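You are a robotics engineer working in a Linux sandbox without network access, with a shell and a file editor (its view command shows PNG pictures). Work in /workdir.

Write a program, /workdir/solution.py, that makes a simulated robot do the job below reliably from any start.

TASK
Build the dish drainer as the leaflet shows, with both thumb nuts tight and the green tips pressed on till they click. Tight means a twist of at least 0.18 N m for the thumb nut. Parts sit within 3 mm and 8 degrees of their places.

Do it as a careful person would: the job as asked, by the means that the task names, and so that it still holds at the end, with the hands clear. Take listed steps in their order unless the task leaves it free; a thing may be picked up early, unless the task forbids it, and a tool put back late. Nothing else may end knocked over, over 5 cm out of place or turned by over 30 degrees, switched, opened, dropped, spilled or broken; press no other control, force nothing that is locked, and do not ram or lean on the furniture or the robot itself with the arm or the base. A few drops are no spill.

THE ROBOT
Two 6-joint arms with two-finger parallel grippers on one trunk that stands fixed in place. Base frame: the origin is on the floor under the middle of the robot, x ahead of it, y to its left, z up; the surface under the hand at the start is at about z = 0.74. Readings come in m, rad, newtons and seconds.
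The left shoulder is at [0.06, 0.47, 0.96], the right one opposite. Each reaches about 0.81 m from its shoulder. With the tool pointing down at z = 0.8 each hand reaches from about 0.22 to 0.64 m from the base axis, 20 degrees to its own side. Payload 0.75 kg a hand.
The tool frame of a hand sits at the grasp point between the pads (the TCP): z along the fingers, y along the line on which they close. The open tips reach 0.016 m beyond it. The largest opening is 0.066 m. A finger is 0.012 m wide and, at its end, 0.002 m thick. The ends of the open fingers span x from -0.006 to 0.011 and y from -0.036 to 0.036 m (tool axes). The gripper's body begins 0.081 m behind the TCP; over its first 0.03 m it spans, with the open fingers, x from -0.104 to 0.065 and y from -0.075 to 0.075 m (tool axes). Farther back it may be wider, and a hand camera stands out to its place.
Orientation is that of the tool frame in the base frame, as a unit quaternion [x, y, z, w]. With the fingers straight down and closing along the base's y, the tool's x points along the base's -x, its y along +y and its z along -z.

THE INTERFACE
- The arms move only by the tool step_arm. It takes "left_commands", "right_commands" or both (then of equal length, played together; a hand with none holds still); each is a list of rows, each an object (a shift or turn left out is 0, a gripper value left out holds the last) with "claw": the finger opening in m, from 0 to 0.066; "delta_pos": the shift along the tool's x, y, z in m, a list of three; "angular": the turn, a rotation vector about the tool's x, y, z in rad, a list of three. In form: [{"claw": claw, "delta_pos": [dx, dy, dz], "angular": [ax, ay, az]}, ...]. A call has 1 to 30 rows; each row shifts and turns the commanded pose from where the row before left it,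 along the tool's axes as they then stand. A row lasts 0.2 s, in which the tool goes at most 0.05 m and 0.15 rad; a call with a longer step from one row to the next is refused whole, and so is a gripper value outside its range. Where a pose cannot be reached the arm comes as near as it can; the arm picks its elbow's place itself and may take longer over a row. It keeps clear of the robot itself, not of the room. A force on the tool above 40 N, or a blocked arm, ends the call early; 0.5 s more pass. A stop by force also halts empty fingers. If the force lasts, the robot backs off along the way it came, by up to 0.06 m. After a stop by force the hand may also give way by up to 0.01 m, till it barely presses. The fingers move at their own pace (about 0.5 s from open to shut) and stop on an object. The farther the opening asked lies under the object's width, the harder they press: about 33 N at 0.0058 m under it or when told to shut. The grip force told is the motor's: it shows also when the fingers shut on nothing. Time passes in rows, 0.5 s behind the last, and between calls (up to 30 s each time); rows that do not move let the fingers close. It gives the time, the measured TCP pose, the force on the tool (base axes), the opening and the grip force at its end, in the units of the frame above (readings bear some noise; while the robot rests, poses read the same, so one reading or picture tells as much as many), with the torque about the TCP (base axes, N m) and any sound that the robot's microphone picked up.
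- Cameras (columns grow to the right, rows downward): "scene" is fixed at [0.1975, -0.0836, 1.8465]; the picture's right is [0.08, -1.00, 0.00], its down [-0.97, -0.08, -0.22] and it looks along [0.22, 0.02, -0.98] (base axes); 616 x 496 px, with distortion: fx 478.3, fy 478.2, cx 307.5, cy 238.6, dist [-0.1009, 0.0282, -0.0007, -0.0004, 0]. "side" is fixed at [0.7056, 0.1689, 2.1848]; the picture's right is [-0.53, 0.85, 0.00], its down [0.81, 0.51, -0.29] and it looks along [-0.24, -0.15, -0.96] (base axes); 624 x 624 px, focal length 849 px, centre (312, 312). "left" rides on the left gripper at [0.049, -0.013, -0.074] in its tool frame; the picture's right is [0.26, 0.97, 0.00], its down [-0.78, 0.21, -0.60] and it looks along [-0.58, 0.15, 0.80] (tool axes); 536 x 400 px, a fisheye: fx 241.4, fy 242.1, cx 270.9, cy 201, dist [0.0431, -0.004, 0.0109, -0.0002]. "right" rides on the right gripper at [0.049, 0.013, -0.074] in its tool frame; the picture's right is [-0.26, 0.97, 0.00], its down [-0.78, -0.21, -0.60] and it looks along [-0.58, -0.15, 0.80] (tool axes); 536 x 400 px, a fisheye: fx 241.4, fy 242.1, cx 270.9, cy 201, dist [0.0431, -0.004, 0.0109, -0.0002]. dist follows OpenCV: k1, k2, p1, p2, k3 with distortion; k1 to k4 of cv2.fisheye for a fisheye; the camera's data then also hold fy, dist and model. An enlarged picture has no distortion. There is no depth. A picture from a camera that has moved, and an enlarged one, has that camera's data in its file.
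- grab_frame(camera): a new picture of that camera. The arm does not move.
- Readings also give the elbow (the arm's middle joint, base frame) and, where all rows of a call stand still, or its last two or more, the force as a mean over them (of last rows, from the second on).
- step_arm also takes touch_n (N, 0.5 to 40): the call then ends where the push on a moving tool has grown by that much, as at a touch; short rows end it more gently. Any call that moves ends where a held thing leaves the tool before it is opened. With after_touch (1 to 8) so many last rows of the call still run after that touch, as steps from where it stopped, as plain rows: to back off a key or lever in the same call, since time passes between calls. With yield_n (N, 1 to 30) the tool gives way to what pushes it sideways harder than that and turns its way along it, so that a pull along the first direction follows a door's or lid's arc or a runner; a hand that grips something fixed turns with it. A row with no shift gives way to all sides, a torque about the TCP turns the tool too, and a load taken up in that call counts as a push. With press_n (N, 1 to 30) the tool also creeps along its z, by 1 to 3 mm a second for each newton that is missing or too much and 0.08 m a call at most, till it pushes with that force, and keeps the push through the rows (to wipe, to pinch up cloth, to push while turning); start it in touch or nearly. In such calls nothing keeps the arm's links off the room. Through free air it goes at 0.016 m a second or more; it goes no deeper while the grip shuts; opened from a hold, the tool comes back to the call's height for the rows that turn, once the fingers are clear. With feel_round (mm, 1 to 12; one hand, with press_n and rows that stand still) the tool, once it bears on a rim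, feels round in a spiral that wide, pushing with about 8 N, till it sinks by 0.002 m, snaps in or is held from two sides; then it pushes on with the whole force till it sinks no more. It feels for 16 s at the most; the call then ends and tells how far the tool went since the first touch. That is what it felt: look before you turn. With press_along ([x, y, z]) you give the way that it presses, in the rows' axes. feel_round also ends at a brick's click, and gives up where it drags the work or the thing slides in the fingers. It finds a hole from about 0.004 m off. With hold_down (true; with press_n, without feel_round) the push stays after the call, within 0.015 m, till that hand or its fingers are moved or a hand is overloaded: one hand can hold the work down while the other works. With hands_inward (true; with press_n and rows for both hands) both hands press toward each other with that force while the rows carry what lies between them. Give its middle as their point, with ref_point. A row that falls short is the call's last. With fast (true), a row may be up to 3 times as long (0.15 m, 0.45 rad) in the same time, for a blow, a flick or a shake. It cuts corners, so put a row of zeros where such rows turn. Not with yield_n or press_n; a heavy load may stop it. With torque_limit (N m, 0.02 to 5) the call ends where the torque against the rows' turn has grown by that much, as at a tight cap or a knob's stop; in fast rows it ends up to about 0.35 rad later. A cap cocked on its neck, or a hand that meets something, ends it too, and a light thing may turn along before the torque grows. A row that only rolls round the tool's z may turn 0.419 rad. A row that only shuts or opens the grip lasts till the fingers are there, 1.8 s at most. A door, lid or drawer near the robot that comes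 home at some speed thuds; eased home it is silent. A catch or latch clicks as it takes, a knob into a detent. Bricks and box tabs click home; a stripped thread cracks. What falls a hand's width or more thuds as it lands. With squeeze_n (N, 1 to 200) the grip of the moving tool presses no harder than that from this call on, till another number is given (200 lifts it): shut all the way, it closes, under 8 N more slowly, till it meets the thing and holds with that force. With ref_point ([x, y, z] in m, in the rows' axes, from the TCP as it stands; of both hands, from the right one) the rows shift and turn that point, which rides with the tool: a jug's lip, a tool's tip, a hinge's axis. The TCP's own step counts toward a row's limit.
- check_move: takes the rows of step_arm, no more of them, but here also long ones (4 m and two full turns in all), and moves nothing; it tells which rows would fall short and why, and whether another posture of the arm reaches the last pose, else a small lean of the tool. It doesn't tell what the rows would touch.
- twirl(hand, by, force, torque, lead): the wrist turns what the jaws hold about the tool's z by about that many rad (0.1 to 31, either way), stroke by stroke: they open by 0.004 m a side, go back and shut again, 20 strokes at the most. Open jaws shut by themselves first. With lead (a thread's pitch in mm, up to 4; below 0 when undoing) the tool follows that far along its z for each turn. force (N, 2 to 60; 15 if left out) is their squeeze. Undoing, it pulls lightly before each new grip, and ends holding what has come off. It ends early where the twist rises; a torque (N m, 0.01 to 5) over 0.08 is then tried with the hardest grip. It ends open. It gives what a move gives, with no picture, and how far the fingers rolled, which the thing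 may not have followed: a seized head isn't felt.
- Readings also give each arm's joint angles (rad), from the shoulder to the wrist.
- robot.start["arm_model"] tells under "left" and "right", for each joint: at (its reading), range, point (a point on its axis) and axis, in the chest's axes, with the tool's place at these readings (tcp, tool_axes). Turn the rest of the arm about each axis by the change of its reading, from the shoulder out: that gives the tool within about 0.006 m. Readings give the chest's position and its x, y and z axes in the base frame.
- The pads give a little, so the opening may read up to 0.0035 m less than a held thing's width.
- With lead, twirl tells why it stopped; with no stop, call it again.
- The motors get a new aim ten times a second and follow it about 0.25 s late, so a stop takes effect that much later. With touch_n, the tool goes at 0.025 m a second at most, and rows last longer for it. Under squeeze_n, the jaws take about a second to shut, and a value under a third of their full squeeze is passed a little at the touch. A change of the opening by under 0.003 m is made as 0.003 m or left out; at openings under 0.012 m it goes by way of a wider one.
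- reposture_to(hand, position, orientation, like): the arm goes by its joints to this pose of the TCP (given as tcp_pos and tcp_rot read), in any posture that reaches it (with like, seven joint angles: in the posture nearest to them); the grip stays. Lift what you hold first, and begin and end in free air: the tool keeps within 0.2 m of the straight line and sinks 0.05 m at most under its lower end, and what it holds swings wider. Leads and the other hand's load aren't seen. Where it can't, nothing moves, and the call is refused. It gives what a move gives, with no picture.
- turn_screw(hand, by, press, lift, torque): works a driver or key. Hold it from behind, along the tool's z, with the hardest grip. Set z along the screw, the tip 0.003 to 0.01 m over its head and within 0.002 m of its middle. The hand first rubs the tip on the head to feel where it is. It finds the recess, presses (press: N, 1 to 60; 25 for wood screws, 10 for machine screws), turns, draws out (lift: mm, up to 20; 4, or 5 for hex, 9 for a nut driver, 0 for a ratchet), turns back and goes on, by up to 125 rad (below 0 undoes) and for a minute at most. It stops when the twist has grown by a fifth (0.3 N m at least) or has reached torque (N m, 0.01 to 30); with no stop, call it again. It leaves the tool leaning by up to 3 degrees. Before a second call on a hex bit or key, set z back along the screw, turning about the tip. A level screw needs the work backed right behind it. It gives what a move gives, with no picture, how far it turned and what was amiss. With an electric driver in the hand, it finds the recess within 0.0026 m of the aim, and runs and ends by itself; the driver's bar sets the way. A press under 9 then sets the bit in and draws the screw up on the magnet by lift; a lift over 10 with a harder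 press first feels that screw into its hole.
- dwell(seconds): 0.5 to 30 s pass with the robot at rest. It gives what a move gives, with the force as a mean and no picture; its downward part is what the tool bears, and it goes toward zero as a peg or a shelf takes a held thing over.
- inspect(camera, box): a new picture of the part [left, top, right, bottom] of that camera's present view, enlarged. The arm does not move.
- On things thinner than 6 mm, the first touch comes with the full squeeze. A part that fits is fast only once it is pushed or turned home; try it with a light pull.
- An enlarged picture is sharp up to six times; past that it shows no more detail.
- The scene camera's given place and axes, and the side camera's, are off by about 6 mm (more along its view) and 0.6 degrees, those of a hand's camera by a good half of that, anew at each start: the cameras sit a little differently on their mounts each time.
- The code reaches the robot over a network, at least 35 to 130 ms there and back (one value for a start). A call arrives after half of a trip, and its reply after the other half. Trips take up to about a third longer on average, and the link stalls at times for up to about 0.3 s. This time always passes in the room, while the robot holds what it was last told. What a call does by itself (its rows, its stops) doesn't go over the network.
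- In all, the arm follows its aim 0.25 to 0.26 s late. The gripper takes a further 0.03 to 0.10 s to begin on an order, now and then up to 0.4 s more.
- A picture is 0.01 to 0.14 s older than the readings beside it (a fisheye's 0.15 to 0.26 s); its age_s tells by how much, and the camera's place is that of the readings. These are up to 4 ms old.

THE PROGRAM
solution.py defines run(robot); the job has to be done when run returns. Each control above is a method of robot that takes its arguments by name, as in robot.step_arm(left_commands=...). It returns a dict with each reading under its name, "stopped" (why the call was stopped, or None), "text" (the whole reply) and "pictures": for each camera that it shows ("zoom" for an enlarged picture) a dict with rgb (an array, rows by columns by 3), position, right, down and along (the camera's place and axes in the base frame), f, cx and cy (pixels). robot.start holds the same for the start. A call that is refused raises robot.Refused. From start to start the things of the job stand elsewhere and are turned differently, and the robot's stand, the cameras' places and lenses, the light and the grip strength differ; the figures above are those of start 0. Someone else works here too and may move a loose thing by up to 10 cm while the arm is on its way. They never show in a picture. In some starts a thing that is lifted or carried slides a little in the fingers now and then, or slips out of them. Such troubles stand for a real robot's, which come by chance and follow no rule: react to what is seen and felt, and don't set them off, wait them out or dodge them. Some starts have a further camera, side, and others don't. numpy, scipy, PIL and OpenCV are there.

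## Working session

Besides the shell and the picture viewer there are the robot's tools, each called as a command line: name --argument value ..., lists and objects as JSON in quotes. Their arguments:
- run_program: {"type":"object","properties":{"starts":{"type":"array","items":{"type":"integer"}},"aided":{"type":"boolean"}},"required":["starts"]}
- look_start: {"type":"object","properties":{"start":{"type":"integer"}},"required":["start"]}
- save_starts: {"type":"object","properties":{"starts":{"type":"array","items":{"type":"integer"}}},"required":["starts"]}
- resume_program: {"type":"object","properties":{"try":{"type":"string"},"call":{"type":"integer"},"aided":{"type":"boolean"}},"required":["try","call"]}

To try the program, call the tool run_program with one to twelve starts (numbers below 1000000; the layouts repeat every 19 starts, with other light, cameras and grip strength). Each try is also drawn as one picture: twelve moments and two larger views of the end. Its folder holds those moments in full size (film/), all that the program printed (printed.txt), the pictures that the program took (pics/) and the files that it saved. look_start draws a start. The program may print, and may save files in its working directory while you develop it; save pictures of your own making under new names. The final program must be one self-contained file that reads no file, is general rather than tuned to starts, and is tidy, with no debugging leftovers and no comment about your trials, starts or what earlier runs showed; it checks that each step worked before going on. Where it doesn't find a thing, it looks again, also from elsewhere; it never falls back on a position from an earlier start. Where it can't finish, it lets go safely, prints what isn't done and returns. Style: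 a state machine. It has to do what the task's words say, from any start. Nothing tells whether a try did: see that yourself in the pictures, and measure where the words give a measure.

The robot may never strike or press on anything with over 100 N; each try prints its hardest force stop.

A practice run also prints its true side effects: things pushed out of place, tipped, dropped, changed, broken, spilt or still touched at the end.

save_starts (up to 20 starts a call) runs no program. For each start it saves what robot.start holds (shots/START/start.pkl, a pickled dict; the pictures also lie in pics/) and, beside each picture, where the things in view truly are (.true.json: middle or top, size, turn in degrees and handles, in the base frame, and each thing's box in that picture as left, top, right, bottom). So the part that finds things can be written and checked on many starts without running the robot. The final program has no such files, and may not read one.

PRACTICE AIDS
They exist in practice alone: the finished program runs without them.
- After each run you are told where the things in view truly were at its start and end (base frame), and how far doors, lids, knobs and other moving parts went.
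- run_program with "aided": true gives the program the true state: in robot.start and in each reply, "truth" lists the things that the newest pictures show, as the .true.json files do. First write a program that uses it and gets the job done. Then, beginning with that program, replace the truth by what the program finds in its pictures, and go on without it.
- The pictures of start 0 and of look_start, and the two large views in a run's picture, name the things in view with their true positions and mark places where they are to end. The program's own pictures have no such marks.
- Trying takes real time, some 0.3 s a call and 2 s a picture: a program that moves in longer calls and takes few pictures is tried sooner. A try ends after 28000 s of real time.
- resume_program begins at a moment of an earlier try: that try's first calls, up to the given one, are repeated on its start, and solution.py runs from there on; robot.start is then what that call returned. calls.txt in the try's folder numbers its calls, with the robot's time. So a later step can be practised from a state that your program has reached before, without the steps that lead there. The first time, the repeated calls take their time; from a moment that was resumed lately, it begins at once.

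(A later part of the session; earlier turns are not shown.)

```bash
cd /workdir; cat src/a_geom.py src/b_shapes.py src/c_parts.py
```

```text
import collections
import itertools

import cv2
import numpy as np
from scipy.spatial import ConvexHull
from scipy.spatial.transform import Rotation

# ---------------------------------------------------------------- geometry

MM = 1e-3
DEG = np.pi / 180
UP = np.array([0., 0., 1.])


def rot(v):
    return Rotation.from_rotvec(v).as_matrix()


def rotvec(R):
    return Rotation.from_matrix(R).as_rotvec()


def Rx(a):
    c, s = np.cos(a), np.sin(a)
    return np.array([[1, 0, 0], [0, c, -s], [0, s, c]])


def Ry(a):
    c, s = np.cos(a), np.sin(a)
    return np.array([[c, 0, s], [0, 1, 0], [-s, 0, c]])


def Rz(a):
    c, s = np.cos(a), np.sin(a)
    return np.array([[c, -s, 0], [s, c, 0], [0, 0, 1]])


def pose(p=(0, 0, 0), R=None):
    T = np.eye(4)
    T[:3, 3] = p
    if R is not None:
        T[:3, :3] = R
    return T


def mm(x=0., y=0., z=0., R=None):
    """A pose whose shift is given in millimetres."""
    return pose(np.array([x, y, z]) * MM, R)


def inv(T):
    return pose(-T[:3, :3].T @ T[:3, 3], T[:3, :3].T)


def at(T, points):
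    return np.asarray(points, float) @ T[:3, :3].T + T[:3, 3]


def norm(v):
    return np.linalg.norm(v, axis=-1)


def unit(v):
    return v / np.maximum(norm(v), 1e-12)[..., None]


def yaw_of(T):
    return np.arctan2(T[1, 0], T[0, 0])


def wrap(angle, period=2 * np.pi):
    return (angle + period / 2) % period - period / 2


def twisted(T, twist, about):
    """T shifted by twist[:3] and turned by twist[3:] about a point."""
    return pose(about + twist[:3], rot(twist[3:])) @ pose(-about) @ T


def twist_between(A, B, about):
    D = B @ inv(A)
    return np.r_[at(D, about) - about, rotvec(D[:3, :3])]


def blend(A, B, share):
    return twisted(A, share * twist_between(A, B, A[:3, 3]), A[:3, 3])


def line(A, B, pace):
    """Poses from A to B, no farther apart than the pace."""
    twist = twist_between(A, B, A[:3, 3])
    count = int(max(norm(twist[:3]), .25 * norm(twist[3:])) / pace) + 1
    return [blend(A, B, (k + 1) / count) for k in range(count)]


# ---------------------------------------------------------------- shapes (mm)

# Colours as (log red/green, log blue/green).
WOOD, TEAL, GREEN, GREY = (.25, -.45), (-.17, -.05), (-.42, -.46), (.02, -.02)
SMOOTH, CREASE, RIM = 0, 1, 2


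class Shape:
    """A body's visible edges (points with their faces' normals), its convex pieces and points on those."""

    def __init__(self, edges=np.zeros((0, 16)), hulls=(), skin=np.zeros((0, 3))):
        self.edges, self.hulls, self.skin = edges, list(hulls), skin

    def __add__(self, other):
        return Shape(np.vstack([self.edges, other.edges]), self.hulls + other.hulls,
                     np.vstack([self.skin, other.skin]))

    def moved(self, T):
        edges = self.edges.copy()
        edges[:, :12] = (edges[:, :12].reshape(-1, 3) @ T[:3, :3].T).reshape(-1, 12)
        edges[:, :3] += T[:3, 3]
        return Shape(edges, [hull @ inv(T) for hull in self.hulls], at(T, self.skin))

    def showing(self, keep):
        return Shape(self.edges[keep], self.hulls, self.skin)

    def middle(self):
        return (self.skin.min(0) + self.skin.max(0)) / 2

    def distance(self, points):
        """No more than the distance from each point to the shape."""
        return np.min([(planes[:, :3] @ points.T + planes[:, 3:]).max(0) for planes in self.hulls], 0)


def join(shapes):
    return sum(shapes, Shape())


def disc(radius, z, n=36):
    a = np.arange(n) * 2 * np.pi / n
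    return np.stack([radius * np.cos(a), radius * np.sin(a), np.full(n, z)], 1)


def oblong(width, depth, radius, z, n=4):
    ring = []
    for k, (sx, sy) in enumerate([(1, 1), (-1, 1), (-1, -1), (1, -1)]):
        for a in (k + np.linspace(0, 1, n if radius else 1)) * np.pi / 2:
            ring.append([sx * (width / 2 - radius) + radius * np.cos(a),
                         sy * (depth / 2 - radius) + radius * np.sin(a), z])
    return np.array(ring)


def edge_points(starts, ends, faces_a, faces_b, colour, step, kind=None):
    rows = []
    for a, b, na, nb in zip(*(np.reshape(x, (-1, 3)) for x in (starts, ends, faces_a, faces_b))):
        length = norm(b - a)
        count = max(1, round(length / step))
        sort = kind or (CREASE if na @ nb < .5 else SMOOTH)
        for t in (np.arange(count) + .5) / count:
            rows.append(np.r_[(a + t * (b - a)) * MM, unit(b - a), na, nb, sort,
                              min(1., length / count / step), colour])
    return np.array(rows)


def solid(points):
    """A convex piece that only hides things or stands in the way."""
    hull = ConvexHull(np.reshape(points, (-1, 3)) * MM)
    corners = hull.points[hull.simplices]
    shares = np.linspace(0, 1, int(np.ptp(hull.points, axis=0).max() / (8 * MM)) + 2)[:, None, None, None]
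    skin = (shares * corners + (1 - shares) * np.roll(corners, 1, 1)).reshape(-1, 3)
    skin = skin[np.unique(np.floor(skin / (7 * MM)), axis=0, return_index=True)[1]]
    return Shape(hulls=[np.unique(hull.equations.round(6), axis=0)], skin=np.vstack([hull.points, skin]))


def block(width, depth, low, high):
    return solid([oblong(width, depth, 0, low), oblong(width, depth, 0, high)])


def loft(rings, colour, step=3., convex=True):
    """The skin over a stack of rings, closed at both ends."""
    rings = np.array(rings, float)
    ahead = np.roll(rings, -1, 1)
    sides = unit(np.cross(ahead[1:] - rings[:-1], rings[1:] - ahead[:-1]))
    caps = [np.tile(unit(np.cross(r, np.roll(r, -1, 0)).sum(0)), (1, len(r), 1)) for r in rings[[0, -1]]]
    faces = np.concatenate([-caps[0], sides, caps[1]])
    edges = np.vstack([edge_points(rings[:-1], rings[1:], np.roll(sides, 1, 1), sides, colour, step),
                       edge_points(rings, ahead, faces[:-1], faces[1:], colour, step)])
    stride = max(1, rings.shape[1] // 12)
    return Shape(edges) + (solid(rings[:, ::stride]) if convex else Shape())


def lathe(profile, colour, step=3.):
    return loft([disc(r, z) for r, z in profile], colour, step)


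def bevelled(width, depth, low, high, radius, colour, step=3.):
    insets = [(.9, low), (.3, low + .3 * radius), (0, low + radius),
              (0, high - radius), (.3, high - .3 * radius), (.9, high)]
    rings = [oblong(width - 2 * k * radius, depth - 2 * k * radius, (1 - k) * radius, z) for k, z in insets]
    return loft(rings, colour, step, convex=False) + block(width - radius / 2, depth - radius / 2, low, high)


def rim(ring, hole, colour, step=3.):
    """The border of a lit top face, round a hole or round the outside."""
    ahead = np.roll(ring, -1, 0)
    wall = unit(np.cross(ahead - ring, UP)) * (-1 if hole else 1)
    return Shape(edge_points(ring, ahead, np.tile(UP, (len(ring), 1)), wall, colour, step, RIM))


def pierces(hulls, eye, points, margin):
    """Which of the sight lines from the eye to the points pass through a convex piece."""
    hit = np.zeros(len(points), bool)
    for planes in hulls:
        start = planes[:, :3] @ eye + planes[:, 3] - margin
        rate = (points - eye) @ planes[:, :3].T
        t = -start / np.where(np.abs(rate) < 1e-12, 1e-12, rate)
        enter = np.where(rate < 0, t, 0).max(1)
        leave = np.where(rate >= 0, t, 1).min(1)
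        hit |= np.maximum(enter, 0) < np.minimum(leave, 1)
    return hit


def gap(a, b, T):
    """No more than the distance between two shapes, with b at the pose T in a's frame."""
    return min(a.distance(at(T, b.skin)).min(), b.distance(at(inv(T), a.skin)).min())


# The boards' frames lie in their top faces: x to the robot's right, y away from it.
POST_HOLES = {'left': (-150, 85), 'right': (35, 85)}
HOOP_PLACES = [(u, -30) for u in (-5, -40, -75, -110, -145)]
PEG_HOLES = [(50, -15), (130, -15), (50, -82), (130, -82)]
POCKET = (115, 66)


def make_base():
    holes = [disc(4.55, 0, 16) + (u, v + side, 0) for u, v in HOOP_PLACES for side in (-45, 45)]
    holes += [disc(7.3, 0, 20) + (*place, 0) for place in PEG_HOLES]
    holes += [oblong(14.6, 14.6, 0, 0) + (*place, 0) for place in POST_HOLES.values()]
    return (join(rim(ring, True, WOOD, 2.5) for ring in holes)
            + rim(oblong(77, 57, 0, 0) + (*POCKET, 0), True, WOOD, 6)
            + rim(oblong(340, 220, 12, 0), False, WOOD, 9) + block(336, 216, -25, -1))


def make_tray(width=230, depth=270, r=12):
    return loft([oblong(width, depth, r, z) for z in (-20, 0)], TEAL, 8, convex=False) + block(width - 4, depth - 4, -20, -1)


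def make_peg(r=7, shoulder=100, rs=4., top=112):
    return lathe([(r, 0), (r, shoulder)], WOOD, 4) + lathe([(rs, shoulder), (rs, top)], WOOD)


def make_post(w=14, bevel=1., shoulder=125, rs=3, top=146):
    return bevelled(w, w, 0, shoulder, bevel, WOOD, 4) + lathe([(rs, shoulder), (rs, top)], GREY)


def make_rail(length=215, w=24, h=12, r=5.5, hole=4.1):
    return (loft([oblong(length, w, r, 0), oblong(length, w, r, h)], WOOD, 5)
            + join(rim(disc(hole, h, 16) + (x, 0, 0), True, WOOD, 1.5) for x in (-92.5, 92.5)))


def make_nut(r=14, h=18, rt=12.2, hs=16.2):
    return lathe([(r, 0), (r, hs), (rt, h)], GREY)


def make_tip():
    return lathe([(10.45, 0), (10.5, 12.7), (9.5, 19), (5, 23)], GREEN, 2)


def make_cup(w=75.8, d=55.8, h=80, wall=2.8, r=.6):
    outside = loft([oblong(w, d, r, 0), oblong(w, d, r, h)], GREEN, 5)
    return outside + rim(oblong(w - 2 * wall, d - 2 * wall, 0, h), True, GREEN, 5)


def make_divider(w=48.6, t=3.8, h=84, tw=36, tt=12, tl=84, top=100, bevel=2.7):
    return loft([oblong(t, w, 0, 0), oblong(t, w, 0, h)], GREY, 4) + bevelled(tt, tw, tl, top, bevel, GREY)


def make_hoop(r=4, half=45, bar=88.3, bend=18, sw=12, sl=44, sh=16, bevel=2.6):
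    arc = np.linspace(0, np.pi / 2, 6)
    path = [(-half, 0, 0)] + [(bend * (1 - np.cos(a)) - half, bar - bend * (1 - np.sin(a)), a) for a in arc]
    path.append((-sl / 2, bar, np.pi / 2))
    tube = loft([disc(r, 0, 24) @ Rx(-a).T + (0, y, z) for y, z, a in path], GREY, 4, convex=False)
    tube += block(1.6 * r, 1.6 * r, 0, bar - bend).moved(mm(y=-half))
    tube += solid([(x, y, z) for x in (-r, r) for y, z, _ in path[1:]])
    return tube + tube.moved(mm(R=Rz(np.pi))) + bevelled(sw, sl, bar - sh / 2, bar + sh / 2, bevel, GREEN)


BASE, TRAY, PEG, POST, RAIL = make_base(), make_tray(), make_peg(), make_post(), make_rail()
NUT, TIP, CUP, DIVIDER, HOOP = make_nut(), make_tip(), make_cup(), make_divider(), make_hoop()
```

```bash
cd /workdir; cat src/d_view.py src/e_world.py
```

```text
# ---------------------------------------------------------------- pictures

def camera_pose(picture):
    u, _, vt = np.linalg.svd(np.array([picture[k] for k in ('right', 'down', 'along')], float).T)
    return pose(picture['position'], u @ vt)


class View:
    """A picture with its lens. Points and twists are in the camera's frame."""

    def __init__(self, picture, camera):
        self.camera = camera
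        self.rgb = np.asarray(picture['rgb'], np.float32)
        self.size = np.array(self.rgb.shape[1::-1])
        self.focal = np.array([picture['f'], picture.get('fy', picture['f'])])
        self.centre = np.array([picture['cx'], picture['cy']])
        self.model, self.dist = picture.get('model'), picture.get('dist')
        self.blurred = {}

    def pixels(self, points):
        xy, z = points[..., :2], points[..., 2:]
        if self.model == 'fisheye':
            r = np.maximum(norm(xy)[..., None], 1e-12)
            angle = np.arctan2(r, z)
            xy = xy * angle * np.polyval([*self.dist[3::-1], 1], angle ** 2) / r
        else:
            xy = xy / np.maximum(z, 1e-3)
            if self.model:
                k1, k2, p1, p2, k3 = self.dist
                r2 = np.minimum(norm(xy)[..., None] ** 2, 1.)
                xy = xy * (np.polyval([k3, k2, k1, 1], r2) + 2 * (xy @ [p2, p1])[..., None]) + r2 * [p2, p1]
        return xy * self.focal + self.centre

    def shows(self, uv, border=4):
        inside = np.all((uv > border) & (uv < self.size - 1 - border), -1)
        if self.model == 'fisheye':
            inside &= norm(uv - self.centre) < .51 * self.size[0] - border
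        return inside

    def colours(self, uv, blur):
        if blur not in self.blurred:
            self.blurred[blur] = cv2.GaussianBlur(self.rgb, (0, 0), blur)
        uv = uv.astype(np.float32)
        return cv2.remap(self.blurred[blur], uv[..., 0], uv[..., 1], cv2.INTER_LINEAR,
                         borderMode=cv2.BORDER_REPLICATE)


def likeness(rgb, colour):
    """How well pixels match a colour, from 0 to 1, given that colours are paler in the dark."""
    chroma = np.log((rgb[..., ::2] + 4) / (rgb[..., 1:2] + 4))
    return np.exp(-(norm(chroma - colour * np.clip(rgb[..., 1:2] / 130, .6, 1)) / .28) ** 4)


def strength(step, lit):
    """The size of steps in colour. Lit faces' borders count by their drop in brightness alone."""
    mean = step.mean(-1)
    return np.where(lit[:, None], mean, np.hypot(mean, 1.5 * norm(step - mean[..., None])))


class Outline:
    """The edges of a shape that a view should show, with the shape at T before the camera."""

    def __init__(self, view, shape, T, hulls):
        self.view = view
        eye = inv(T)[:3, 3]
        E = shape.edges
        facing = np.stack([((eye - E[:, :3]) * E[:, k:k + 3]).sum(1) > 0 for k in (6, 9)], 1)
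        border = facing[:, 0] != facing[:, 1]
        keep = np.where(E[:, 12] == RIM, facing[:, 0], border | (facing[:, 0] & (E[:, 12] == CREASE)))
        E, border = E[keep], border[keep]
        points = at(T, E[:, :3])
        uv = view.pixels(points)
        keep = view.shows(uv)
        keep[keep] = ~(pierces(shape.hulls, eye, E[keep, :3], -.5 * MM)
                       | pierces(hulls, np.zeros(3), points[keep], .3 * MM))
        E, border, self.points, self.uv = E[keep], border[keep], points[keep], uv[keep]
        self.lit, self.colour = E[:, 12] == RIM, E[:, 14:]
        self.border = border & ~self.lit
        self.weight = E[:, 13] * np.where(border | self.lit, 1, .3)
        outward = np.where(self.lit[:, None], E[:, 9:12], E[:, 6:9] + E[:, 9:12])
        along, across = (view.pixels(self.points + 1e-4 * d @ T[:3, :3].T) - self.uv for d in (E[:, 3:6], outward))
        normal = unit(along[:, ::-1] * [1, -1])
        self.normal = normal * np.where((across * normal).sum(1) < 0, -1, 1)[:, None]

    def jacobian(self, about):
        """How far each edge moves outward, in pixels, with a twist about a point."""
        slope = np.stack([((self.view.pixels(self.points + d) - self.uv) * self.normal).sum(1)
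                          for d in 1e-5 * np.eye(3)], 1) / 1e-5
        return np.hstack([slope, np.cross(self.points - about, slope)])

    def colour_fit(self, inner, outer, pick):
        match, beyond = (likeness(c, self.colour[pick, None]) for c in (inner, outer))
        return (.15 + .85 * match) * (1 - .45 * beyond * self.border[pick, None])

    def rate(self, twists, about, blur, clear=.2):
        """How well the picture bears out each of these twists of the shape, from 0 to 1."""
        total = np.cumsum(self.weight)
        pick = np.searchsorted(total, (np.arange(70) + .5) / 70 * total[-1])
        points, reach = self.points[pick, None], (1 + blur) * self.normal[pick, None]
        lever = np.cross(twists[:, 3:], points - about)
        uv = self.view.pixels(points + twists[:, :3] + lever + .5 * np.cross(twists[:, 3:], lever))
        inner, outer = self.view.colours(uv - reach, blur), self.view.colours(uv + reach, blur)
        contrast = strength(inner - outer, self.lit[pick]) / (np.maximum(inner, outer).mean(-1) + 15)
        edge = np.tanh(np.maximum(contrast, 0) / clear) * self.colour_fit(inner, outer, pick)
        return (edge * self.view.shows(uv)).mean(0)

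    def offsets(self, reach):
        """The distance in pixels to the likeliest edge near each point, and how clear that edge is."""
        s = np.arange(-reach - 3.5, reach + 3.6, .5)
        line = self.view.colours(self.uv[:, None] + s[:, None] * self.normal[:, None], .7)
        level = line.mean(-1)
        slope = strength(line[:, :-4] - line[:, 4:], self.lit)
        before, here, after = slope[:, 2:-4], slope[:, 3:-3], slope[:, 4:-2]
        offset = s[5:-5] + .25 * (before - after) / np.minimum(before - 2 * here + after, -1e-6)
        clarity = here / (np.maximum(level[:, 1:-9], level[:, 9:-1]) + 15)
        clarity *= (here >= before) & (here > after) * (clarity > .025)
        clarity = np.minimum(clarity / .12, 1) * self.colour_fit(line[:, 1:-9], line[:, 9:-1], slice(None))
        best = np.arange(len(line)), (clarity * np.exp(-(np.clip(offset, -99, 99) / reach) ** 2)).argmax(1)
        return np.clip(offset[best], -99, 99), clarity[best]


def refine_fit(view, shape, T, hulls, about, firmness, twist):
    """Draws a shape's edges onto those near them in the picture, beginning at a twist.

    Returns the twist, its information matrix, and the weights of the confirmed and of all visible edges.
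    """
    noise = .25 * np.sqrt(max(1., view.focal[0] / 400))
    for reach in (6, 4, 3, 2.5, 2.5):
        outline = Outline(view, shape, twisted(T, twist, about), hulls)
        if outline.weight.sum() < 5:
            return twist, None, 0., 1.
        offset, clarity = outline.offsets(reach)
        J = outline.jacobian(about + twist[:3])
        trust = outline.weight * clarity / (noise ** 2 * max(1., outline.weight.sum() / 25))
        change = np.zeros(6)
        for k in range(5):
            tolerance = max(.5 * reach * .8 ** k, 3 * noise)
            w = trust / (1 + ((offset - J @ change) / tolerance) ** 2) ** 2
            info = J.T @ (J * w[:, None])
            change = np.linalg.solve(info + firmness, J.T @ (w * offset) - firmness @ twist)
        twist = np.r_[twist[:3] + change[:3], rotvec(rot(change[3:]) @ rot(twist[3:]))]
    confirmed = (np.abs(offset - J @ change) < 4 * noise) * np.minimum(2 * clarity, 1)
    return twist, info, confirmed @ outline.weight, outline.weight.sum()


def fit_shape(view, shape, T, hulls, about, spread, rng):
    """Fits a shape expected at T, within the covariance spread of twists about a point.

    Returns the twist found, its information matrix and the share of the outline that was confirmed.
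    """
    outline = Outline(view, shape, T, hulls)
    expected = outline.weight.sum()
    if expected < 5:
        return None, None, 0.
    spread = spread + 1e-12 * np.eye(6)
    root, firmness = np.linalg.cholesky(spread), np.linalg.inv(spread)
    doubt = np.percentile(norm(outline.jacobian(about) @ root), 75)
    guesses, width = np.zeros((1, 6)), 1.2
    while doubt * width > 1.5:
        count = int(np.clip(60 * doubt * width, 600, 8000))
        guesses = np.vstack([guesses, guesses[np.arange(count) % len(guesses)] + width * rng.normal(size=(count, 6))])
        blur = float(np.clip(np.round(doubt * width / 8), 1, 5))
        score = outline.rate(guesses @ root.T, about, blur) - .003 * norm(guesses) ** 2
        guesses, width = guesses[np.argsort(-score)[:20]], width * .35
    fits = []
    for start in np.unique([np.zeros(6), root @ guesses[0]], axis=0):
        twist, info, confirmed, shown = refine_fit(view, shape, T, hulls, about, firmness, start)
        fits.append((twist, info, confirmed / max(shown, .9 * expected)))
    return max(fits, key=lambda fit: fit[2] - .001 * fit[0] @ firmness @ fit[0])


# ---------------------------------------------------------------- the arms' kinematics

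UPPER_ARM, FOREARM, HAND = np.array([.05955, 0, .3]), .3, .1998
JOINT_LOW = np.array([-3., -1.75, .42, -3., -1.75, -3.])
JOINT_HIGH = np.array([3., 1.18, 2.9, 3., 2.12, 3.])
DOWN = np.diag([-1., 1., -1.])


def chain(shoulder, q):
    """The tool's pose, the joints' axes and a point on each axis."""
    waist = Rz(q[0])
    elbow = shoulder + waist @ Ry(q[1]) @ UPPER_ARM
    forearm = waist @ Ry(q[1] + q[2]) @ Rz(q[3])
    wrist = elbow + forearm[:, 2] * FOREARM
    R = forearm @ Ry(q[4]) @ Rz(q[5])
    axes = np.array([UP, waist[:, 1], waist[:, 1], forearm[:, 2], forearm[:, 1], R[:, 2]])
    return pose(wrist + R[:, 2] * HAND, R), axes, np.array([shoulder, shoulder, elbow, wrist, wrist, wrist])


def joint_twists(shoulder, q, about):
    _, axes, points = chain(shoulder, q)
    return np.vstack([np.cross(axes, about - points).T, axes.T])


def solve_joints(shoulder, T, near):
    """The joint angles nearest to the given ones that put the tool at T, or None."""
    wrist = T[:3, 3] - T[:3, 2] * HAND - shoulder
    upper, crank = norm(UPPER_ARM), np.arctan2(UPPER_ARM[0], UPPER_ARM[2])
    cosine = (wrist @ wrist - upper ** 2 - FOREARM ** 2) / (2 * upper * FOREARM)
    if abs(cosine) > 1:
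        return None
    bend = np.arccos(cosine)
    lift = np.arccos(wrist[2] / norm(wrist)) - np.arctan2(FOREARM * np.sin(bend), upper + FOREARM * cosine)
    waist = np.arctan2(wrist[1], wrist[0])
    R = (Rz(waist) @ Ry(lift + bend)).T @ T[:3, :3]
    q = np.array([waist, lift - crank, bend + crank, np.arctan2(R[1, 2], R[0, 2]),
                  np.arccos(np.clip(R[2, 2], -1, 1)), np.arctan2(R[2, 1], -R[2, 0])])
    flipped = q * [1, 1, 1, 1, -1, 1] + [0, 0, 0, np.pi, 0, np.pi]
    return min(wrap(q), wrap(flipped), key=lambda x: np.abs(x - near).sum() + 20 * np.any(np.abs(x) > 2.9))


def gravity_torques(shoulder, q):
    T, axes, points = chain(shoulder, q)
    links = [(1., (points[1] + points[2]) / 2, 2), (.8, (points[2] + points[3]) / 2, 3),
             (.9, .55 * points[3] + .45 * T[:3, 3], 6)]
    return sum(-9.8 * mass * (np.cross(centre - points, UP) * axes).sum(1) * (np.arange(6) < joints)
               for mass, centre, joints in links)


# ---------------------------------------------------------------- where everything is

def spreads(shift, turn):
    """Standard deviations of a pose, from millimetres and degrees."""
    return np.r_[np.broadcast_to(shift, 3) * MM, np.broadcast_to(turn, 3) * DEG]


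class Body:
    """A rigid thing at the pose T in its parent's frame: the room (None), another body or a hand."""

    def __init__(self, name, shape, parent, T):
        self.name, self.shape, self.parent, self.T = name, shape, parent, T

    def pose(self):
        return self.parent.pose() @ self.T if self.parent else self.T

    def middle(self):
        return at(self.pose(), self.shape.middle())

    def outline(self):
        return self.shape

    def correct(self, change):
        self.T = self.T @ pose(change[:3], rot(change[3:]))

    def twists(self, about):
        T = self.pose()
        R = T[:3, :3]
        return np.block([[R, np.cross(R.T, about - T[:3, 3]).T], [np.zeros((3, 3)), R]])


def planar(shift, turn):
    return spreads((shift, shift, 0), (0, 0, turn))


class World:
    """One Kalman filter over the arms' reading errors, the cameras' mounts and all bodies' poses."""

    def __init__(self):
        self.slots, self.P = {}, np.zeros((0, 0))
        self.rng = np.random.default_rng(0)

    def add(self, item, spread):
        n = len(self.P)
        self.slots[item] = slice(n, n + len(spread))
        self.P = np.pad(self.P, (0, len(spread)))
        self.loosen(item, spread)
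        return item

    def loosen(self, item, spread, frame=None):
        """Adds doubt about an item: along its own axes, or along and about those of another frame."""
        root, slot = np.diag(spread), self.slots[item]
        if frame is not None:
            root = np.linalg.solve(item.twists(frame[:3, 3]), np.kron(np.eye(2), frame[:3, :3]) @ root)
        self.P[slot, slot] += root @ root.T

    def twists(self, item, about):
        """How the state moves an item, as twists about a point of the room."""
        G = np.zeros((6, len(self.P)))
        while item:
            G[:, self.slots[item]] = item.twists(about)
            item = item.parent
        return G

    def attach(self, body, parent):
        """Hands a body over to another parent, where it is."""
        T, slot = body.pose(), self.slots[body]
        F = np.eye(len(self.P))
        F[slot] = np.linalg.solve(body.twists(T[:3, 3]), self.twists(body, T[:3, 3]) - self.twists(parent, T[:3, 3]))
        self.P = F @ self.P @ F.T
        body.parent, body.T = parent, inv(parent.pose()) @ T if parent else T

    def children(self, item):
        return [body for body in self.slots if body.parent is item and body.shape]

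    def put(self, body, parent, T, spread, frame=None):
        """Places a body anew, and forgets what was known of it."""
        body.parent, body.T = parent, T
        self.P[self.slots[body]], self.P[:, self.slots[body]] = 0, 0
        self.loosen(body, spread, frame)

    def shift(self, change):
        for item, slot in self.slots.items():
            item.correct(change[slot])

    def relative(self, body, camera, about):
        """The body's pose before a camera, and how the state twists it about a point of that frame."""
        C = camera.pose()
        point = at(C, about)
        return inv(C) @ body.pose(), np.kron(np.eye(2), C[:3, :3].T) @ (self.twists(body, point) - self.twists(camera, point))

    def hiding(self, skip, camera):
        """The convex pieces of everything but these bodies, in a camera's frame."""
        C = camera.pose()
        frames = [(other.shape, inv(other.pose()) @ C) for other in self.slots if other not in skip and other.shape]
        return [hull @ T for shape, T in frames for hull in shape.hulls]

    def clearance(self, movers, skip):
        """The least gap between these shapes, each at a pose, and the things in the room."""
        least = .05
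        for other in self.slots:
            if other.shape and other not in skip:
                frame = inv(other.pose())
                low, high = other.shape.skin.min(0) - least, other.shape.skin.max(0) + least
                for shape, T in movers:
                    skin = at(frame @ T, shape.skin)
                    if np.all(skin.max(0) > low) and np.all(skin.min(0) < high):
                        least = min(least, gap(other.shape, shape, frame @ T))
        return least

    def observe(self, view, body, slacks=((),), need=.5, margin=.07, riders=()):
        """Looks for a body and what rides on it, allowing for ever more change.

        Corrects the state by the best fit, if that confirms the needed share of the outline.
        A fit that takes more change has to be better by the margin.
        """
        shape = body.outline()
        for rider in self.children(body):
            shape = shape.showing(rider.shape.distance(at(inv(rider.T), shape.edges[:, :3])) > 2 * MM)
        shape += join(rider.shape.moved(rider.T) for rider in riders)
        about = at(inv(view.camera.pose()) @ body.pose(), shape.edges[:, :3].mean(0))
        T, G = self.relative(body, view.camera, about)
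        hulls, before, best = self.hiding([body, *riders], view.camera), self.P, None
        for slack in slacks:
            self.P = before.copy()
            if slack:
                self.loosen(body, *slack)
            S = G @ self.P @ G.T + 1e-12 * np.eye(6)
            twist, info, share = fit_shape(view, shape, T, hulls, about, S, self.rng)
            if share >= need:
                best, need = (self.P, S, twist, info), share + margin
            elif best and need > .7:
                break
            if need > .88:
                break
            need = max(need, .55)
        if best is None:
            self.P = before
            return False
        P, S, twist, info = best
        seen, gain = twisted(T, twist, about), P @ np.linalg.solve(S, G).T
        for _ in range(3):
            self.shift(gain @ twist_between(inv(view.camera.pose()) @ body.pose(), seen, about))
        P = P - gain @ (S - np.linalg.solve(np.eye(6) + S @ info, S)) @ gain.T
        self.P = (P + P.T) / 2
        return True
```

```bash
cd /workdir; cat src/f_arm.py; cat dev/dbg.py; cat dev/ed.py; cat dev/o.sh
```

```text
# ---------------------------------------------------------------- the arms

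class Setback(Exception):
    """A step did not work out."""


def box(x, y, z):
    return solid(list(itertools.product(x, y, z)))


# The hand in the tool's frame. PAD is where the toed-in fingers touch what they hold.
PAD = np.array([2.5, 0, 11]) * MM
FINGER = solid([(x, y, z) for z, xs, ys in ((16.3, (-2, 7.5), (0, 1.8)), (-30, (-19, 18), (5, 22)),
                                            (-55, (-25, 30), (7, 29)), (-81, (-20, 20), (7, 29)))
                for x in xs for y in ys])
PALM = (box((-35, 35), (-75, 75), (-115, -81)) + box((-35, 35), (-45, 45), (-230, -115))
        + box((-104, -35), (-25, 25), (-140, -81)) + Shape(skin=box((38, 66), (-24, 24), (-95, -66)).skin))


def make_hand(width):
    finger = FINGER.moved(pose((0, width / 2, 0)))
    return PALM + finger + finger.moved(np.diag([1., -1., 1., 1.]))


class Arm:
    """One arm: its readings, the errors in them, and its moves in true poses."""

    OFFSET = np.array([1.5, 1.5, 2, 3, 2, 2]) * DEG       # how far a joint's reading may be off
    FLEX = np.array([0, 2, 5, 5, 8, 0]) * 1e-3            # ... and how much more for each N m
    PLAY = np.array([.5, .5, .7, 1.2, 1.2, 1.5]) * 1e-3   # ... and what changes as it moves
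    GIVE = np.array([14, 2.5, 2, 10.5, 7, 60]) * 1e-3     # how far a joint yields to each N m
    FRICTION = np.array([3, 5.3, 4, 2, 3, 3]) * 1e-3      # how far a moving joint trails its aim
    DRAG = np.array([0, 1.1, .5, 0, 0, 0]) * 1e-3         # ... and how much more for each N m

    def __init__(self, robot, world, side):
        self.robot, self.world, self.side, self.parent = robot, world, side, None
        self.sign = 1 if side == 'left' else -1
        self.shoulder = np.array([.06, .47 * self.sign, .96])
        self.errors = np.zeros((3, 6))
        world.add(self, np.r_[self.OFFSET, self.FLEX, self.PLAY])
        self.q, self.bias, self.claw, self.heard = None, np.zeros(6), .066, ''
        self.read(robot.start)
        self.adopt()
        picture = robot.start['pictures'][side]
        self.lens = View(picture, None)
        mount = inv(self.forward(self.q)) @ camera_pose(picture)
        self.camera = world.add(Body(side, None, self, mount), spreads(3.5, .4))

    def forward(self, q):
        return chain(self.shoulder, q)[0]

    def read(self, reply):
        """Takes the joint angles that agree best with all of a reply's readings."""
        value = {key: np.array(reply[f'{self.side}_{key}'], float)
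                 for key in ('joint angles', 'tcp_pos', 'tcp_rot', 'elbow', 'width', 'grip_force', 'wrist_force')}
        q = value['joint angles'][[0, 1, 3, 4, 5, 6]] * [-self.sign, 1, 1, -self.sign, 1, -self.sign]
        T, _, points = chain(self.shoulder, q)
        told = pose(value['tcp_pos'], Rotation.from_quat(value['tcp_rot']).as_matrix())
        J = np.vstack([np.eye(6), joint_twists(self.shoulder, q, T[:3, 3]),
                       joint_twists(self.shoulder, q, points[2])[:3] * (np.arange(6) < 2)])
        misfit = np.r_[np.zeros(6), twist_between(T, told, T[:3, 3]), value['elbow'] - points[2]]
        noise = np.repeat([6e-4, 1e-4, 7e-4, 2e-4], [6, 3, 3, 3])
        q = q + np.linalg.lstsq(J / noise[:, None], misfit / noise, rcond=None)[0]
        if self.q is not None:
            self.renew_play(np.exp(-np.maximum(np.abs(q - self.q) - .002, 0).sum() / .6))
        self.q, self.torques = q, gravity_torques(self.shoulder, q)
        self.width, self.grip, self.force = float(value['width']), float(value['grip_force']), value['wrist_force']
        self.shape = make_hand(self.width)
        return reply

    def renew_play(self, kept):
        """The part of the reading error that no model explains changes as the arm moves."""
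        slot = self.world.slots[self]
        play = slice(slot.stop - 6, slot.stop)
        self.errors[2] *= kept
        self.world.P[play] *= kept
        self.world.P[:, play] *= kept
        self.world.P[play, play] += np.diag(self.PLAY ** 2 * (1 - kept ** 2))

    def error(self, torques):
        return self.errors[0] + self.errors[1] * torques + self.errors[2]

    def joints(self):
        return self.q + self.error(self.torques)

    def pose(self):
        return self.forward(self.joints())

    def correct(self, change):
        self.errors += change.reshape(3, 6)

    def twists(self, about):
        J = joint_twists(self.shoulder, self.joints(), about)
        return np.hstack([J, J * self.torques, J])

    def reading_for(self, T, near=None):
        """The joint readings at which the tool truly is at T, or None if it cannot get there."""
        q = solve_joints(self.shoulder, T, self.q if near is None else near)
        if q is None:
            return None
        q = q - self.error(gravity_torques(self.shoulder, q))
        return q if np.all((q > JOINT_LOW) & (q < JOINT_HIGH)) else None

    def aim_for(self, q):
        """The command under which the arm hangs at these joint readings."""
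        return q - self.GIVE * gravity_torques(self.shoulder, q) + self.bias

    def adopt(self):
        """After a stop the command is not known. Takes the one under which the arm would hang where it is."""
        self.target, self.aim, self.synced = self.q, self.aim_for(self.q), False

    def sync(self):
        """Makes the command known again, by giving it outright. For free air only."""
        aim = self.aim_for(self.q)
        T = self.forward(aim)
        self.read(self.robot.reposture_to(hand=self.side, position=T[:3, 3].tolist(),
                                          orientation=Rotation.from_matrix(T[:3, :3]).as_quat().tolist()))
        self.target, self.aim, self.synced = self.q, aim, True

    def sweep(self, start, goal, pace):
        """Joint angles from start to goal, spaced within a row's limits."""
        poses = [self.forward(q) for q in np.linspace(start, goal, 7)]
        steps = [twist_between(A, B, A[:3, 3]) for A, B in zip(poses, poses[1:])]
        count = 6 * max(max(norm(s[:3]) / pace, norm(s[3:]) / .14) for s in steps)
        return list(np.linspace(start, goal, int(count) + 2)[1:])

    def send(self, aims, **options):
        """Takes the command through these joint angles."""
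        path = [self.aim]
        for aim in aims:
            path += self.sweep(path[-1], aim, .047)
        steps = [inv(self.forward(a)) @ self.forward(b) for a, b in zip(path, path[1:])]
        rows = [{'claw': self.claw, 'delta_pos': T[:3, 3].tolist(), 'angular': rotvec(T[:3, :3]).tolist()}
                for T in steps]
        self.aim = path[-1]
        return self.play(rows, **options)

    def play(self, rows, **options):
        for first in range(0, len(rows), 30):
            reply = self.read(self.robot.step_arm(**{f'{self.side}_commands': rows[first:first + 30]}, **options))
            self.heard += str(reply.get('heard', ''))
            if reply['stopped']:
                self.adopt()
                if 'torque grew' in reply['stopped']:
                    break
                raise Setback(reply['stopped'])
        return reply

    def follow(self, path, pushes=None, rest=2):
        """Moves through joint readings, each joint led by its friction; pushes are a force and its point for each."""
        aims, lead = [], np.zeros(6)
        for k, q in enumerate(path):
            lead = np.clip(lead + (q - self.target) / .003, -1, 1)
            load = np.zeros(6) if pushes is None else joint_twists(self.shoulder, q, pushes[k][1])[:3].T @ pushes[k][0]
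            trail = lead * (self.FRICTION + self.DRAG * np.abs(gravity_torques(self.shoulder, q)))
            aims.append(self.aim_for(q) + self.GIVE * load + trail)
            self.target = q
        reply = self.send(aims + aims[-1:] * rest + [aims[-1] - trail * (pushes is None)])
        if pushes is None and self.synced and np.abs(self.target - self.q).max() < .02:
            self.bias += .12 * (self.target - self.q)
        return reply

    def path(self, poses):
        """The joint readings for a run of poses, or None if one is out of reach."""
        path = [self.q]
        for T in poses:
            path.append(self.reading_for(T, path[-1]))
            if path[-1] is None:
                return None
        return path[1:]

    def raised(self, T, height):
        """T lifted to at least this height, and drawn in as far as it then has to be."""
        inward = unit((self.shoulder - T[:3, 3]) * [1, 1, 0])
        poses = (pose(UP * max(height - T[2, 3], 0) + inward * k * 5 * MM) @ T for k in range(40))
        return next((P for P in poses if self.reading_for(P) is not None), T)

    def travel(self, T, margin=12 * MM, pace=.035):
        """Goes to T: up, across and down, no higher than it takes to stay clear of everything."""
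        if not self.synced:
            self.lift(.03)
            self.sync()
        start, held = self.pose(), self.world.children(self)
        movers = [(make_hand(max(self.width, self.claw)), np.eye(4))] + [(body.shape, body.T) for body in held]
        for height in np.arange(min(start[2, 3], T[2, 3]), 1.15, .02):
            A, B = self.raised(start, height), self.raised(T, height)
            up, down = self.path(line(start, A, .02)), self.path([B] + line(B, T, .02))
            if up is None or down is None:
                continue
            across = self.sweep(up[-1], down[0], pace)
            tools = (self.forward(q + self.error(self.torques)) for q in across[::-1] + up[-1:])
            if all(self.world.clearance([(shape, tool @ P) for shape, P in movers], [self, *held]) > margin
                   for tool in tools):
                self.target = self.q
                return self.follow(up + across + down[1:])
        raise Setback(f'the {self.side} hand found no free way')

    def slide(self, T, pace=.015, **options):
        """Moves the tool straight to T."""
        path, self.target = self.path(line(self.pose(), T, pace)), self.q
        if path is None:
            raise Setback(f'a pose lies beyond the {self.side} hand')
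        return self.follow(path, **options)

    def lift(self, height):
        self.slide(self.raised(self.pose(), self.pose()[2, 3] + height), .007)

    def settle(self, T, point, within, tries=6):
        """Steers a point that rides with the tool to where it would be with the tool at T."""
        goal = self.reading_for(T)
        weights = np.array([1, 1, .5, .1, .1, .15]) / within
        for _ in range(tries):
            J = weights[:, None] * joint_twists(self.shoulder, self.q, point)
            miss = J @ (goal - self.q)
            if norm(miss) < 1:
                return True
            choices = [np.array(c, bool) for c in itertools.product((0, 1), repeat=6)][1:]
            steps = [np.linalg.lstsq(J * c, miss, rcond=None)[0] for c in choices]
            step = min(steps, key=lambda s: norm(miss - J @ s) ** 2 + norm(.0025 * norm(J.T) * (np.abs(s) > 1e-6)) ** 2)
            self.target, wanted = self.q, self.q + step
            self.follow([wanted])
        return False

    def roll(self, angle, pace, **options):
        """Turns the last joint alone to this angle. Tells whether a stop ended the turn early."""
        count = int(abs(angle - self.aim[5]) / pace) + 1
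        rows = [{'claw': self.claw, 'angular': [0, 0, (angle - self.aim[5]) / count]}] * count
        self.aim = np.r_[self.aim[:5], angle]
        return self.play(rows, **options)['stopped']

    def relax(self, press=0):
        """Takes back whatever push the command bears, but for a downward force."""
        load = -press * joint_twists(self.shoulder, self.q, self.pose()[:3, 3])[2]
        self.target = self.q
        self.send([self.aim_for(self.q) + self.GIVE * load] * 2)

    def viewpoint(self, point, distance, R):
        """The pose at which the tool, turned to R, has a point straight before its camera."""
        return pose(point - R @ at(self.camera.T, UP * distance), R)

    def set_claw(self, width, **options):
        self.claw = width
        return self.send([self.aim] * 3, **options)

    def look(self, points=None, margin=1.3):
        """A new view from the hand's camera, enlarged on these points of the room if any are given."""
        if points is None:
            return View(self.robot.grab_frame(camera=self.side)['pictures'][self.side], self.camera)
        uv = self.lens.pixels(at(inv(self.camera.pose()), points))
        half = np.clip(np.ptp(uv, axis=0).max() * margin / 2 + 8, 45, 190)
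        middle = np.clip((uv.min(0) + uv.max(0)) / 2, half, self.lens.size - half)
        box = np.r_[middle - half, middle + half].astype(int).tolist()
        return View(self.robot.inspect(camera=self.side, box=box)['pictures']['zoom'], self.camera)


import sys; sys.path.insert(0,'/workdir/dev')
import lib, numpy as np, cv2, pickle
from lib import *
from PIL import Image
from mont import mont
np.set_printoptions(precision=2, suppress=True, linewidth=170)
LAST={}; FITS=[]
_fit=lib.fit_shape
def fit_spy(view,shape,T,hulls,about,spread,rng):
    r=_fit(view,shape,T,hulls,about,spread,rng)
    LAST.update(view=view,shape=shape,T=T,hulls=hulls,about=about,r=r,S=spread); FITS.append(dict(LAST))
    return r
lib.fit_shape=fit_spy
def overlay(im,view,shape,T,hulls=(),col=None,sc=1):
    o=Outline(view,shape,T,hulls)
    if not len(o.uv): return im
    off,cl=o.offsets(2.5)
    for u,d,c in zip(o.uv,off,cl):
        u=(u+.5)*sc-.5
        cv2.circle(im,(int(u[0]*16),int(u[1]*16)),13,col or ((0,255,255) if abs(d)<1 and c>.25 else (255,0,0)),-1,cv2.LINE_AA,4)
    return im
def canvas(view,sc=1):
    return np.ascontiguousarray(cv2.resize(view.rgb.astype(np.uint8),None,fx=sc,fy=sc,interpolation=cv2.INTER_CUBIC))
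def last_overlay(im=None,sc=1):
    L=LAST; im=canvas(L['view'],sc) if im is None else im
    T=L['T'] if L['r'][0] is None else twisted(L['T'],L['r'][0],L['about'])
    return overlay(im,L['view'],L['shape'],T,L['hulls'],sc=sc)
def last_text():
    r=LAST['r']
    return 'none' if r[0] is None else 'sh %.2f d %s %s'%(r[2],(r[0][:3]*1e3).round(1),(r[0][3:]/DEG).round(1))
def xyy(T): return '(%.1f %.1f %.1f | %.2f tilt %.2f)'%(*(T[:3,3]*1e3),yaw_of(T)/DEG,np.arccos(min(1,abs(T[2,2])))/DEG)
class Rec:
    def __init__(s,robot): s.r=robot; s.start=robot.start; s.Refused=robot.Refused; s.log=[('start',{},robot.start)]; s.n=0; s.last=robot.start
    def __getattr__(s,k):
        f=getattr(s.r,k)
        def g(**kw):
            r=f(**kw); s.log.append((k,kw,r)); s.n+=1
            if 'clock' in r: s.last=r
            x=[l for l in r.get('text','').splitlines() if not l.startswith(('left','right','clock','chest','stops so far'))] if k not in('inspect','grab_frame') else []
            if x: lib.note('  TEXT',k,x)
            return r
        return g
    def mark(s,*a): s.log.append(('mark',a,None))
    def save(s): pickle.dump(s.log,open('log.pkl','wb'))
def facing(tilt=0,yaw=0): return Rz(yaw*DEG)@Ry(-tilt*DEG)@DOWN
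LAY={'L':[('hoop%d'%k,'HOOP',mm(-90+44*k,-60,-15)) for k in range(5)]+[('cup','CUP',mm(-55,80,0)),('div','DIVIDER',mm(59.5,79.5,-15,Rz(np.pi/2)@Ry(-2.5*DEG)))],
 'R':[('peg%d'%k,'PEG',mm(-85,-95+62*k,-15)) for k in range(4)]+[('tip%d'%k,'TIP',mm(-28,-105+58*k,0)) for k in range(4)]+[('post0','POST',mm(30,40,-15)),('post1','POST',mm(30,100,-15)),('nut0','NUT',mm(30,-100,0)),('nut1','NUT',mm(30,-35,0)),('rail','RAIL',mm(90,0,8,Rz(np.pi/2)))]}
def setup(robot):
    w=World(); A={s:Arm(robot,w,s) for s in('left','right')}
    p=robot.start['pictures']['scene']; cam=w.add(Body('scene',None,None,camera_pose(p)),spreads((6,6,9),.6)); v=View(p,cam); B={}
    for n,sh,y,z in(('base',BASE,0,765),('L',TRAY,320,760),('R',TRAY,-320,760)):
        if n!='base': y+=B['base'].T[1,3]/MM
        B[n]=w.add(Body(n,sh,None,mm(450,y,z,Rz(-np.pi/2))),spreads((60,60,.3),(.02,.02,7)))
        w.observe(v,B[n],need=.3); w.loosen(B[n],spreads((4,4,0),(0,0,.5)))
    for t in LAY:
        for n,sh,T in LAY[t]: B[n]=w.add(Body(n,getattr(lib,sh),B[t],T),spreads((2,2,.2),(1,1,2)))
    return w,A,B

class Lab:
    def __init__(s,robot):
        s.robot=Rec(robot); s.w,s.A,s.B=setup(s.robot); s.f=open('out.txt','w'); s.ims=[]; s.L,s.R=s.A['left'],s.A['right']
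    def P(s,*a): print('%.0f'%s.robot.last['clock'],*a,file=s.f,flush=True)
    def see(s,a,names,zoom=None,slack=None,keep=True):
        v=a.look(zoom); im=canvas(v)
        for n in names:
            ok=s.w.observe(v,s.B[n],.4,slack if n==names[-1] else None); last_overlay(im)
            if keep or not ok: s.P(a.side,n,ok,last_text(),xyy(s.B[n].pose()))
        if keep: s.ims.append(im)
    def at(s,a,pt,dist,tilt,yaw):
        R=facing(tilt,yaw); T=pose(pt-R[:,2]*dist,R)
        if a.reading_for(T) is None: return False
        a.go(T,rest=2); return True
    def calib(s,a):
        g=a.sign; b=s.B['base'].pose()[:3,3]; t='L' if g>0 else 'R'
        for dx,dy,d,ti,ya in((.02,.06,.2,25,-30*g),(0,.1,.17,0,50*g),(0,.08,.17,15,-80*g),(.0,.03,.15,35,-45*g)):
            if s.at(a,b+[dx,dy*g,0],d,ti,ya): s.see(a,['base'],keep=False)
        for ti,ya in((30,0),(0,0)):
            if s.at(a,s.B[t].pose()[:3,3]+[.02,0,0],.22,ti,ya): s.see(a,[t],keep=False)
    def pts(s,n): return at(s.B[n].pose(),s.B[n].shape.edges[:,:3])
    def end(s):
        s.robot.save()
        for k in range(0,len(s.ims),12): mont(s.ims[k:k+12],'m%d.png'%(k//12),4,.9)

import os,glob,traceback,time
class Dev:
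    """Runs the job's states with logging, overlays and resumable snapshots."""
    def __init__(s,robot,resume=None):
        s.robot=Rec(robot); s.f=open('out.txt','w'); s.ims=[]; s.n0=0; lib.note=s.P; s.keep=True
        os.makedirs('snap',exist_ok=True); os.makedirs('ov',exist_ok=True); s.nim=0
        s.no=int(os.getcwd().split('start')[-1].split('_')[0].split('-')[0])
        if resume:
            if isinstance(resume,list): resume=next(r for r in resume if r[0].split('start')[1].split('_')[0]==str(s.no))
            run,n=resume; s.job,s.state=load_snap(run,n); s.n0=n; s.bind(s.robot)
        else: s.job=Job(s.robot); s.state='survey'
        obs=World.observe
        def spy(w,view,body,*a,**k):
            FITS.clear(); ok=obs(w,view,body,*a,**k); name='%03d'%s.nim; s.nim+=1
            sc=[f['r'][2]-.05*min(i,1)-.03*i for i,f in enumerate(FITS)]; b=int(np.argmax(sc)); LAST.update(FITS[b])
            s.P('  see',name,view.camera.name[0],body.name,'OK' if ok else 'NO',last_text(),*(['k%d'%b,np.array([f['r'][2] for f in FITS])] if len(FITS)>1 else []))
            cv2.imwrite('ov/%s.jpg'%name,last_overlay()[...,::-1],[1,85])
            if LAST['r'][2]<.7 or s.nim%6==0: save_fit('ov/%s.pkl'%name,body.name)
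            return ok
        World.observe=spy
    def bind(s,r):
        s.job.robot=r
        for a in s.job.arms.values(): a.robot=r
    def P(s,*a): print('%.0f'%s.robot.last['clock'],*[('%.4g'%x if isinstance(x,float) else x) for x in a],file=s.f,flush=True)
    def snap(s,name):
        n=s.n0+s.robot.n; s.bind(None); save_snap((s.job,name),'snap/%04d.pkl'%n); s.bind(s.robot)
        s.P('== call',n,name,getattr(s.job.part,'name',''))
    def go(s,until=lambda job,name:False):
        state=getattr(s.job,s.state) if s.state else None
        while state:
            s.state=state.__name__; s.snap(s.state)
            if until(s.job,s.state): return
            state=s.job.step(state) if hasattr(s.job,'step') else state()
        s.state=None; s.snap(None)
    def guard(s,f):
        try: f()
        except Exception: s.P(traceback.format_exc()[-900:])

def tw(A,B,p=None): return twist_between(A,B,A[:3,3] if p is None else p)*[1e3,1e3,1e3,57.3,57.3,57.3]

def save_fit(path,name):
    import copy
    L=dict(LAST); v=copy.copy(L['view']); v.blurred={}; v.camera=None; L['png']=cv2.imencode('.png',v.rgb.astype(np.uint8))[1]; v.rgb=None; L['view']=v; L['name']=name
    L['shape']=Shape(L['shape'].edges.astype(np.float32),L['shape'].hulls); pickle.dump(L,open(path,'wb'))
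def load_fit(path):
    L=pickle.load(open(path,'rb')); L['view'].rgb=cv2.imdecode(L['png'],1).astype(np.float32); L['shape'].edges=L['shape'].edges.astype(float); return L

class SnapOut(pickle.Pickler):
    def persistent_id(s,o):
        if isinstance(o,(Shape,Kind)):
            for k,v in vars(lib).items():
                if v is o: return k
        if isinstance(o,np.ndarray) and o.ndim==3 and o.size>100000: return 'NONE'
class SnapIn(pickle.Unpickler):
    def persistent_load(s,k): return getattr(lib,k,None)
def save_snap(o,path):
    with open(path,'wb') as f: SnapOut(f).dump(o)
def load_snap(run,n): return SnapIn(open('/workdir/runs/%s/snap/%04d.pkl'%(run,n),'rb')).load()
def sub(f,a,b):
    f='/workdir/src/'+{'A':'f_arm','K':'g_kinds','J':'h_job','V':'d_view','W':'e_world','P':'c_parts','S':'b_shapes','G':'a_geom'}[f]+'.py'
    s=open(f).read(); assert s.count(a)==1,(f,a,s.count(a)); open(f,'w').write(s.replace(a,b))
#!/bin/bash
# o.sh RUN [from-pattern] : condensed log
f=/workdir/runs/$1/out.txt
sed -n "/${2:-call}/,\$p" $f | grep -v -e " left \[" | grep -v -E "see .* OK sh (0.[89]|1.0)" | sed 's/  */ /g; s/\[ /[/g' | cut -c1-${3:-130}
```

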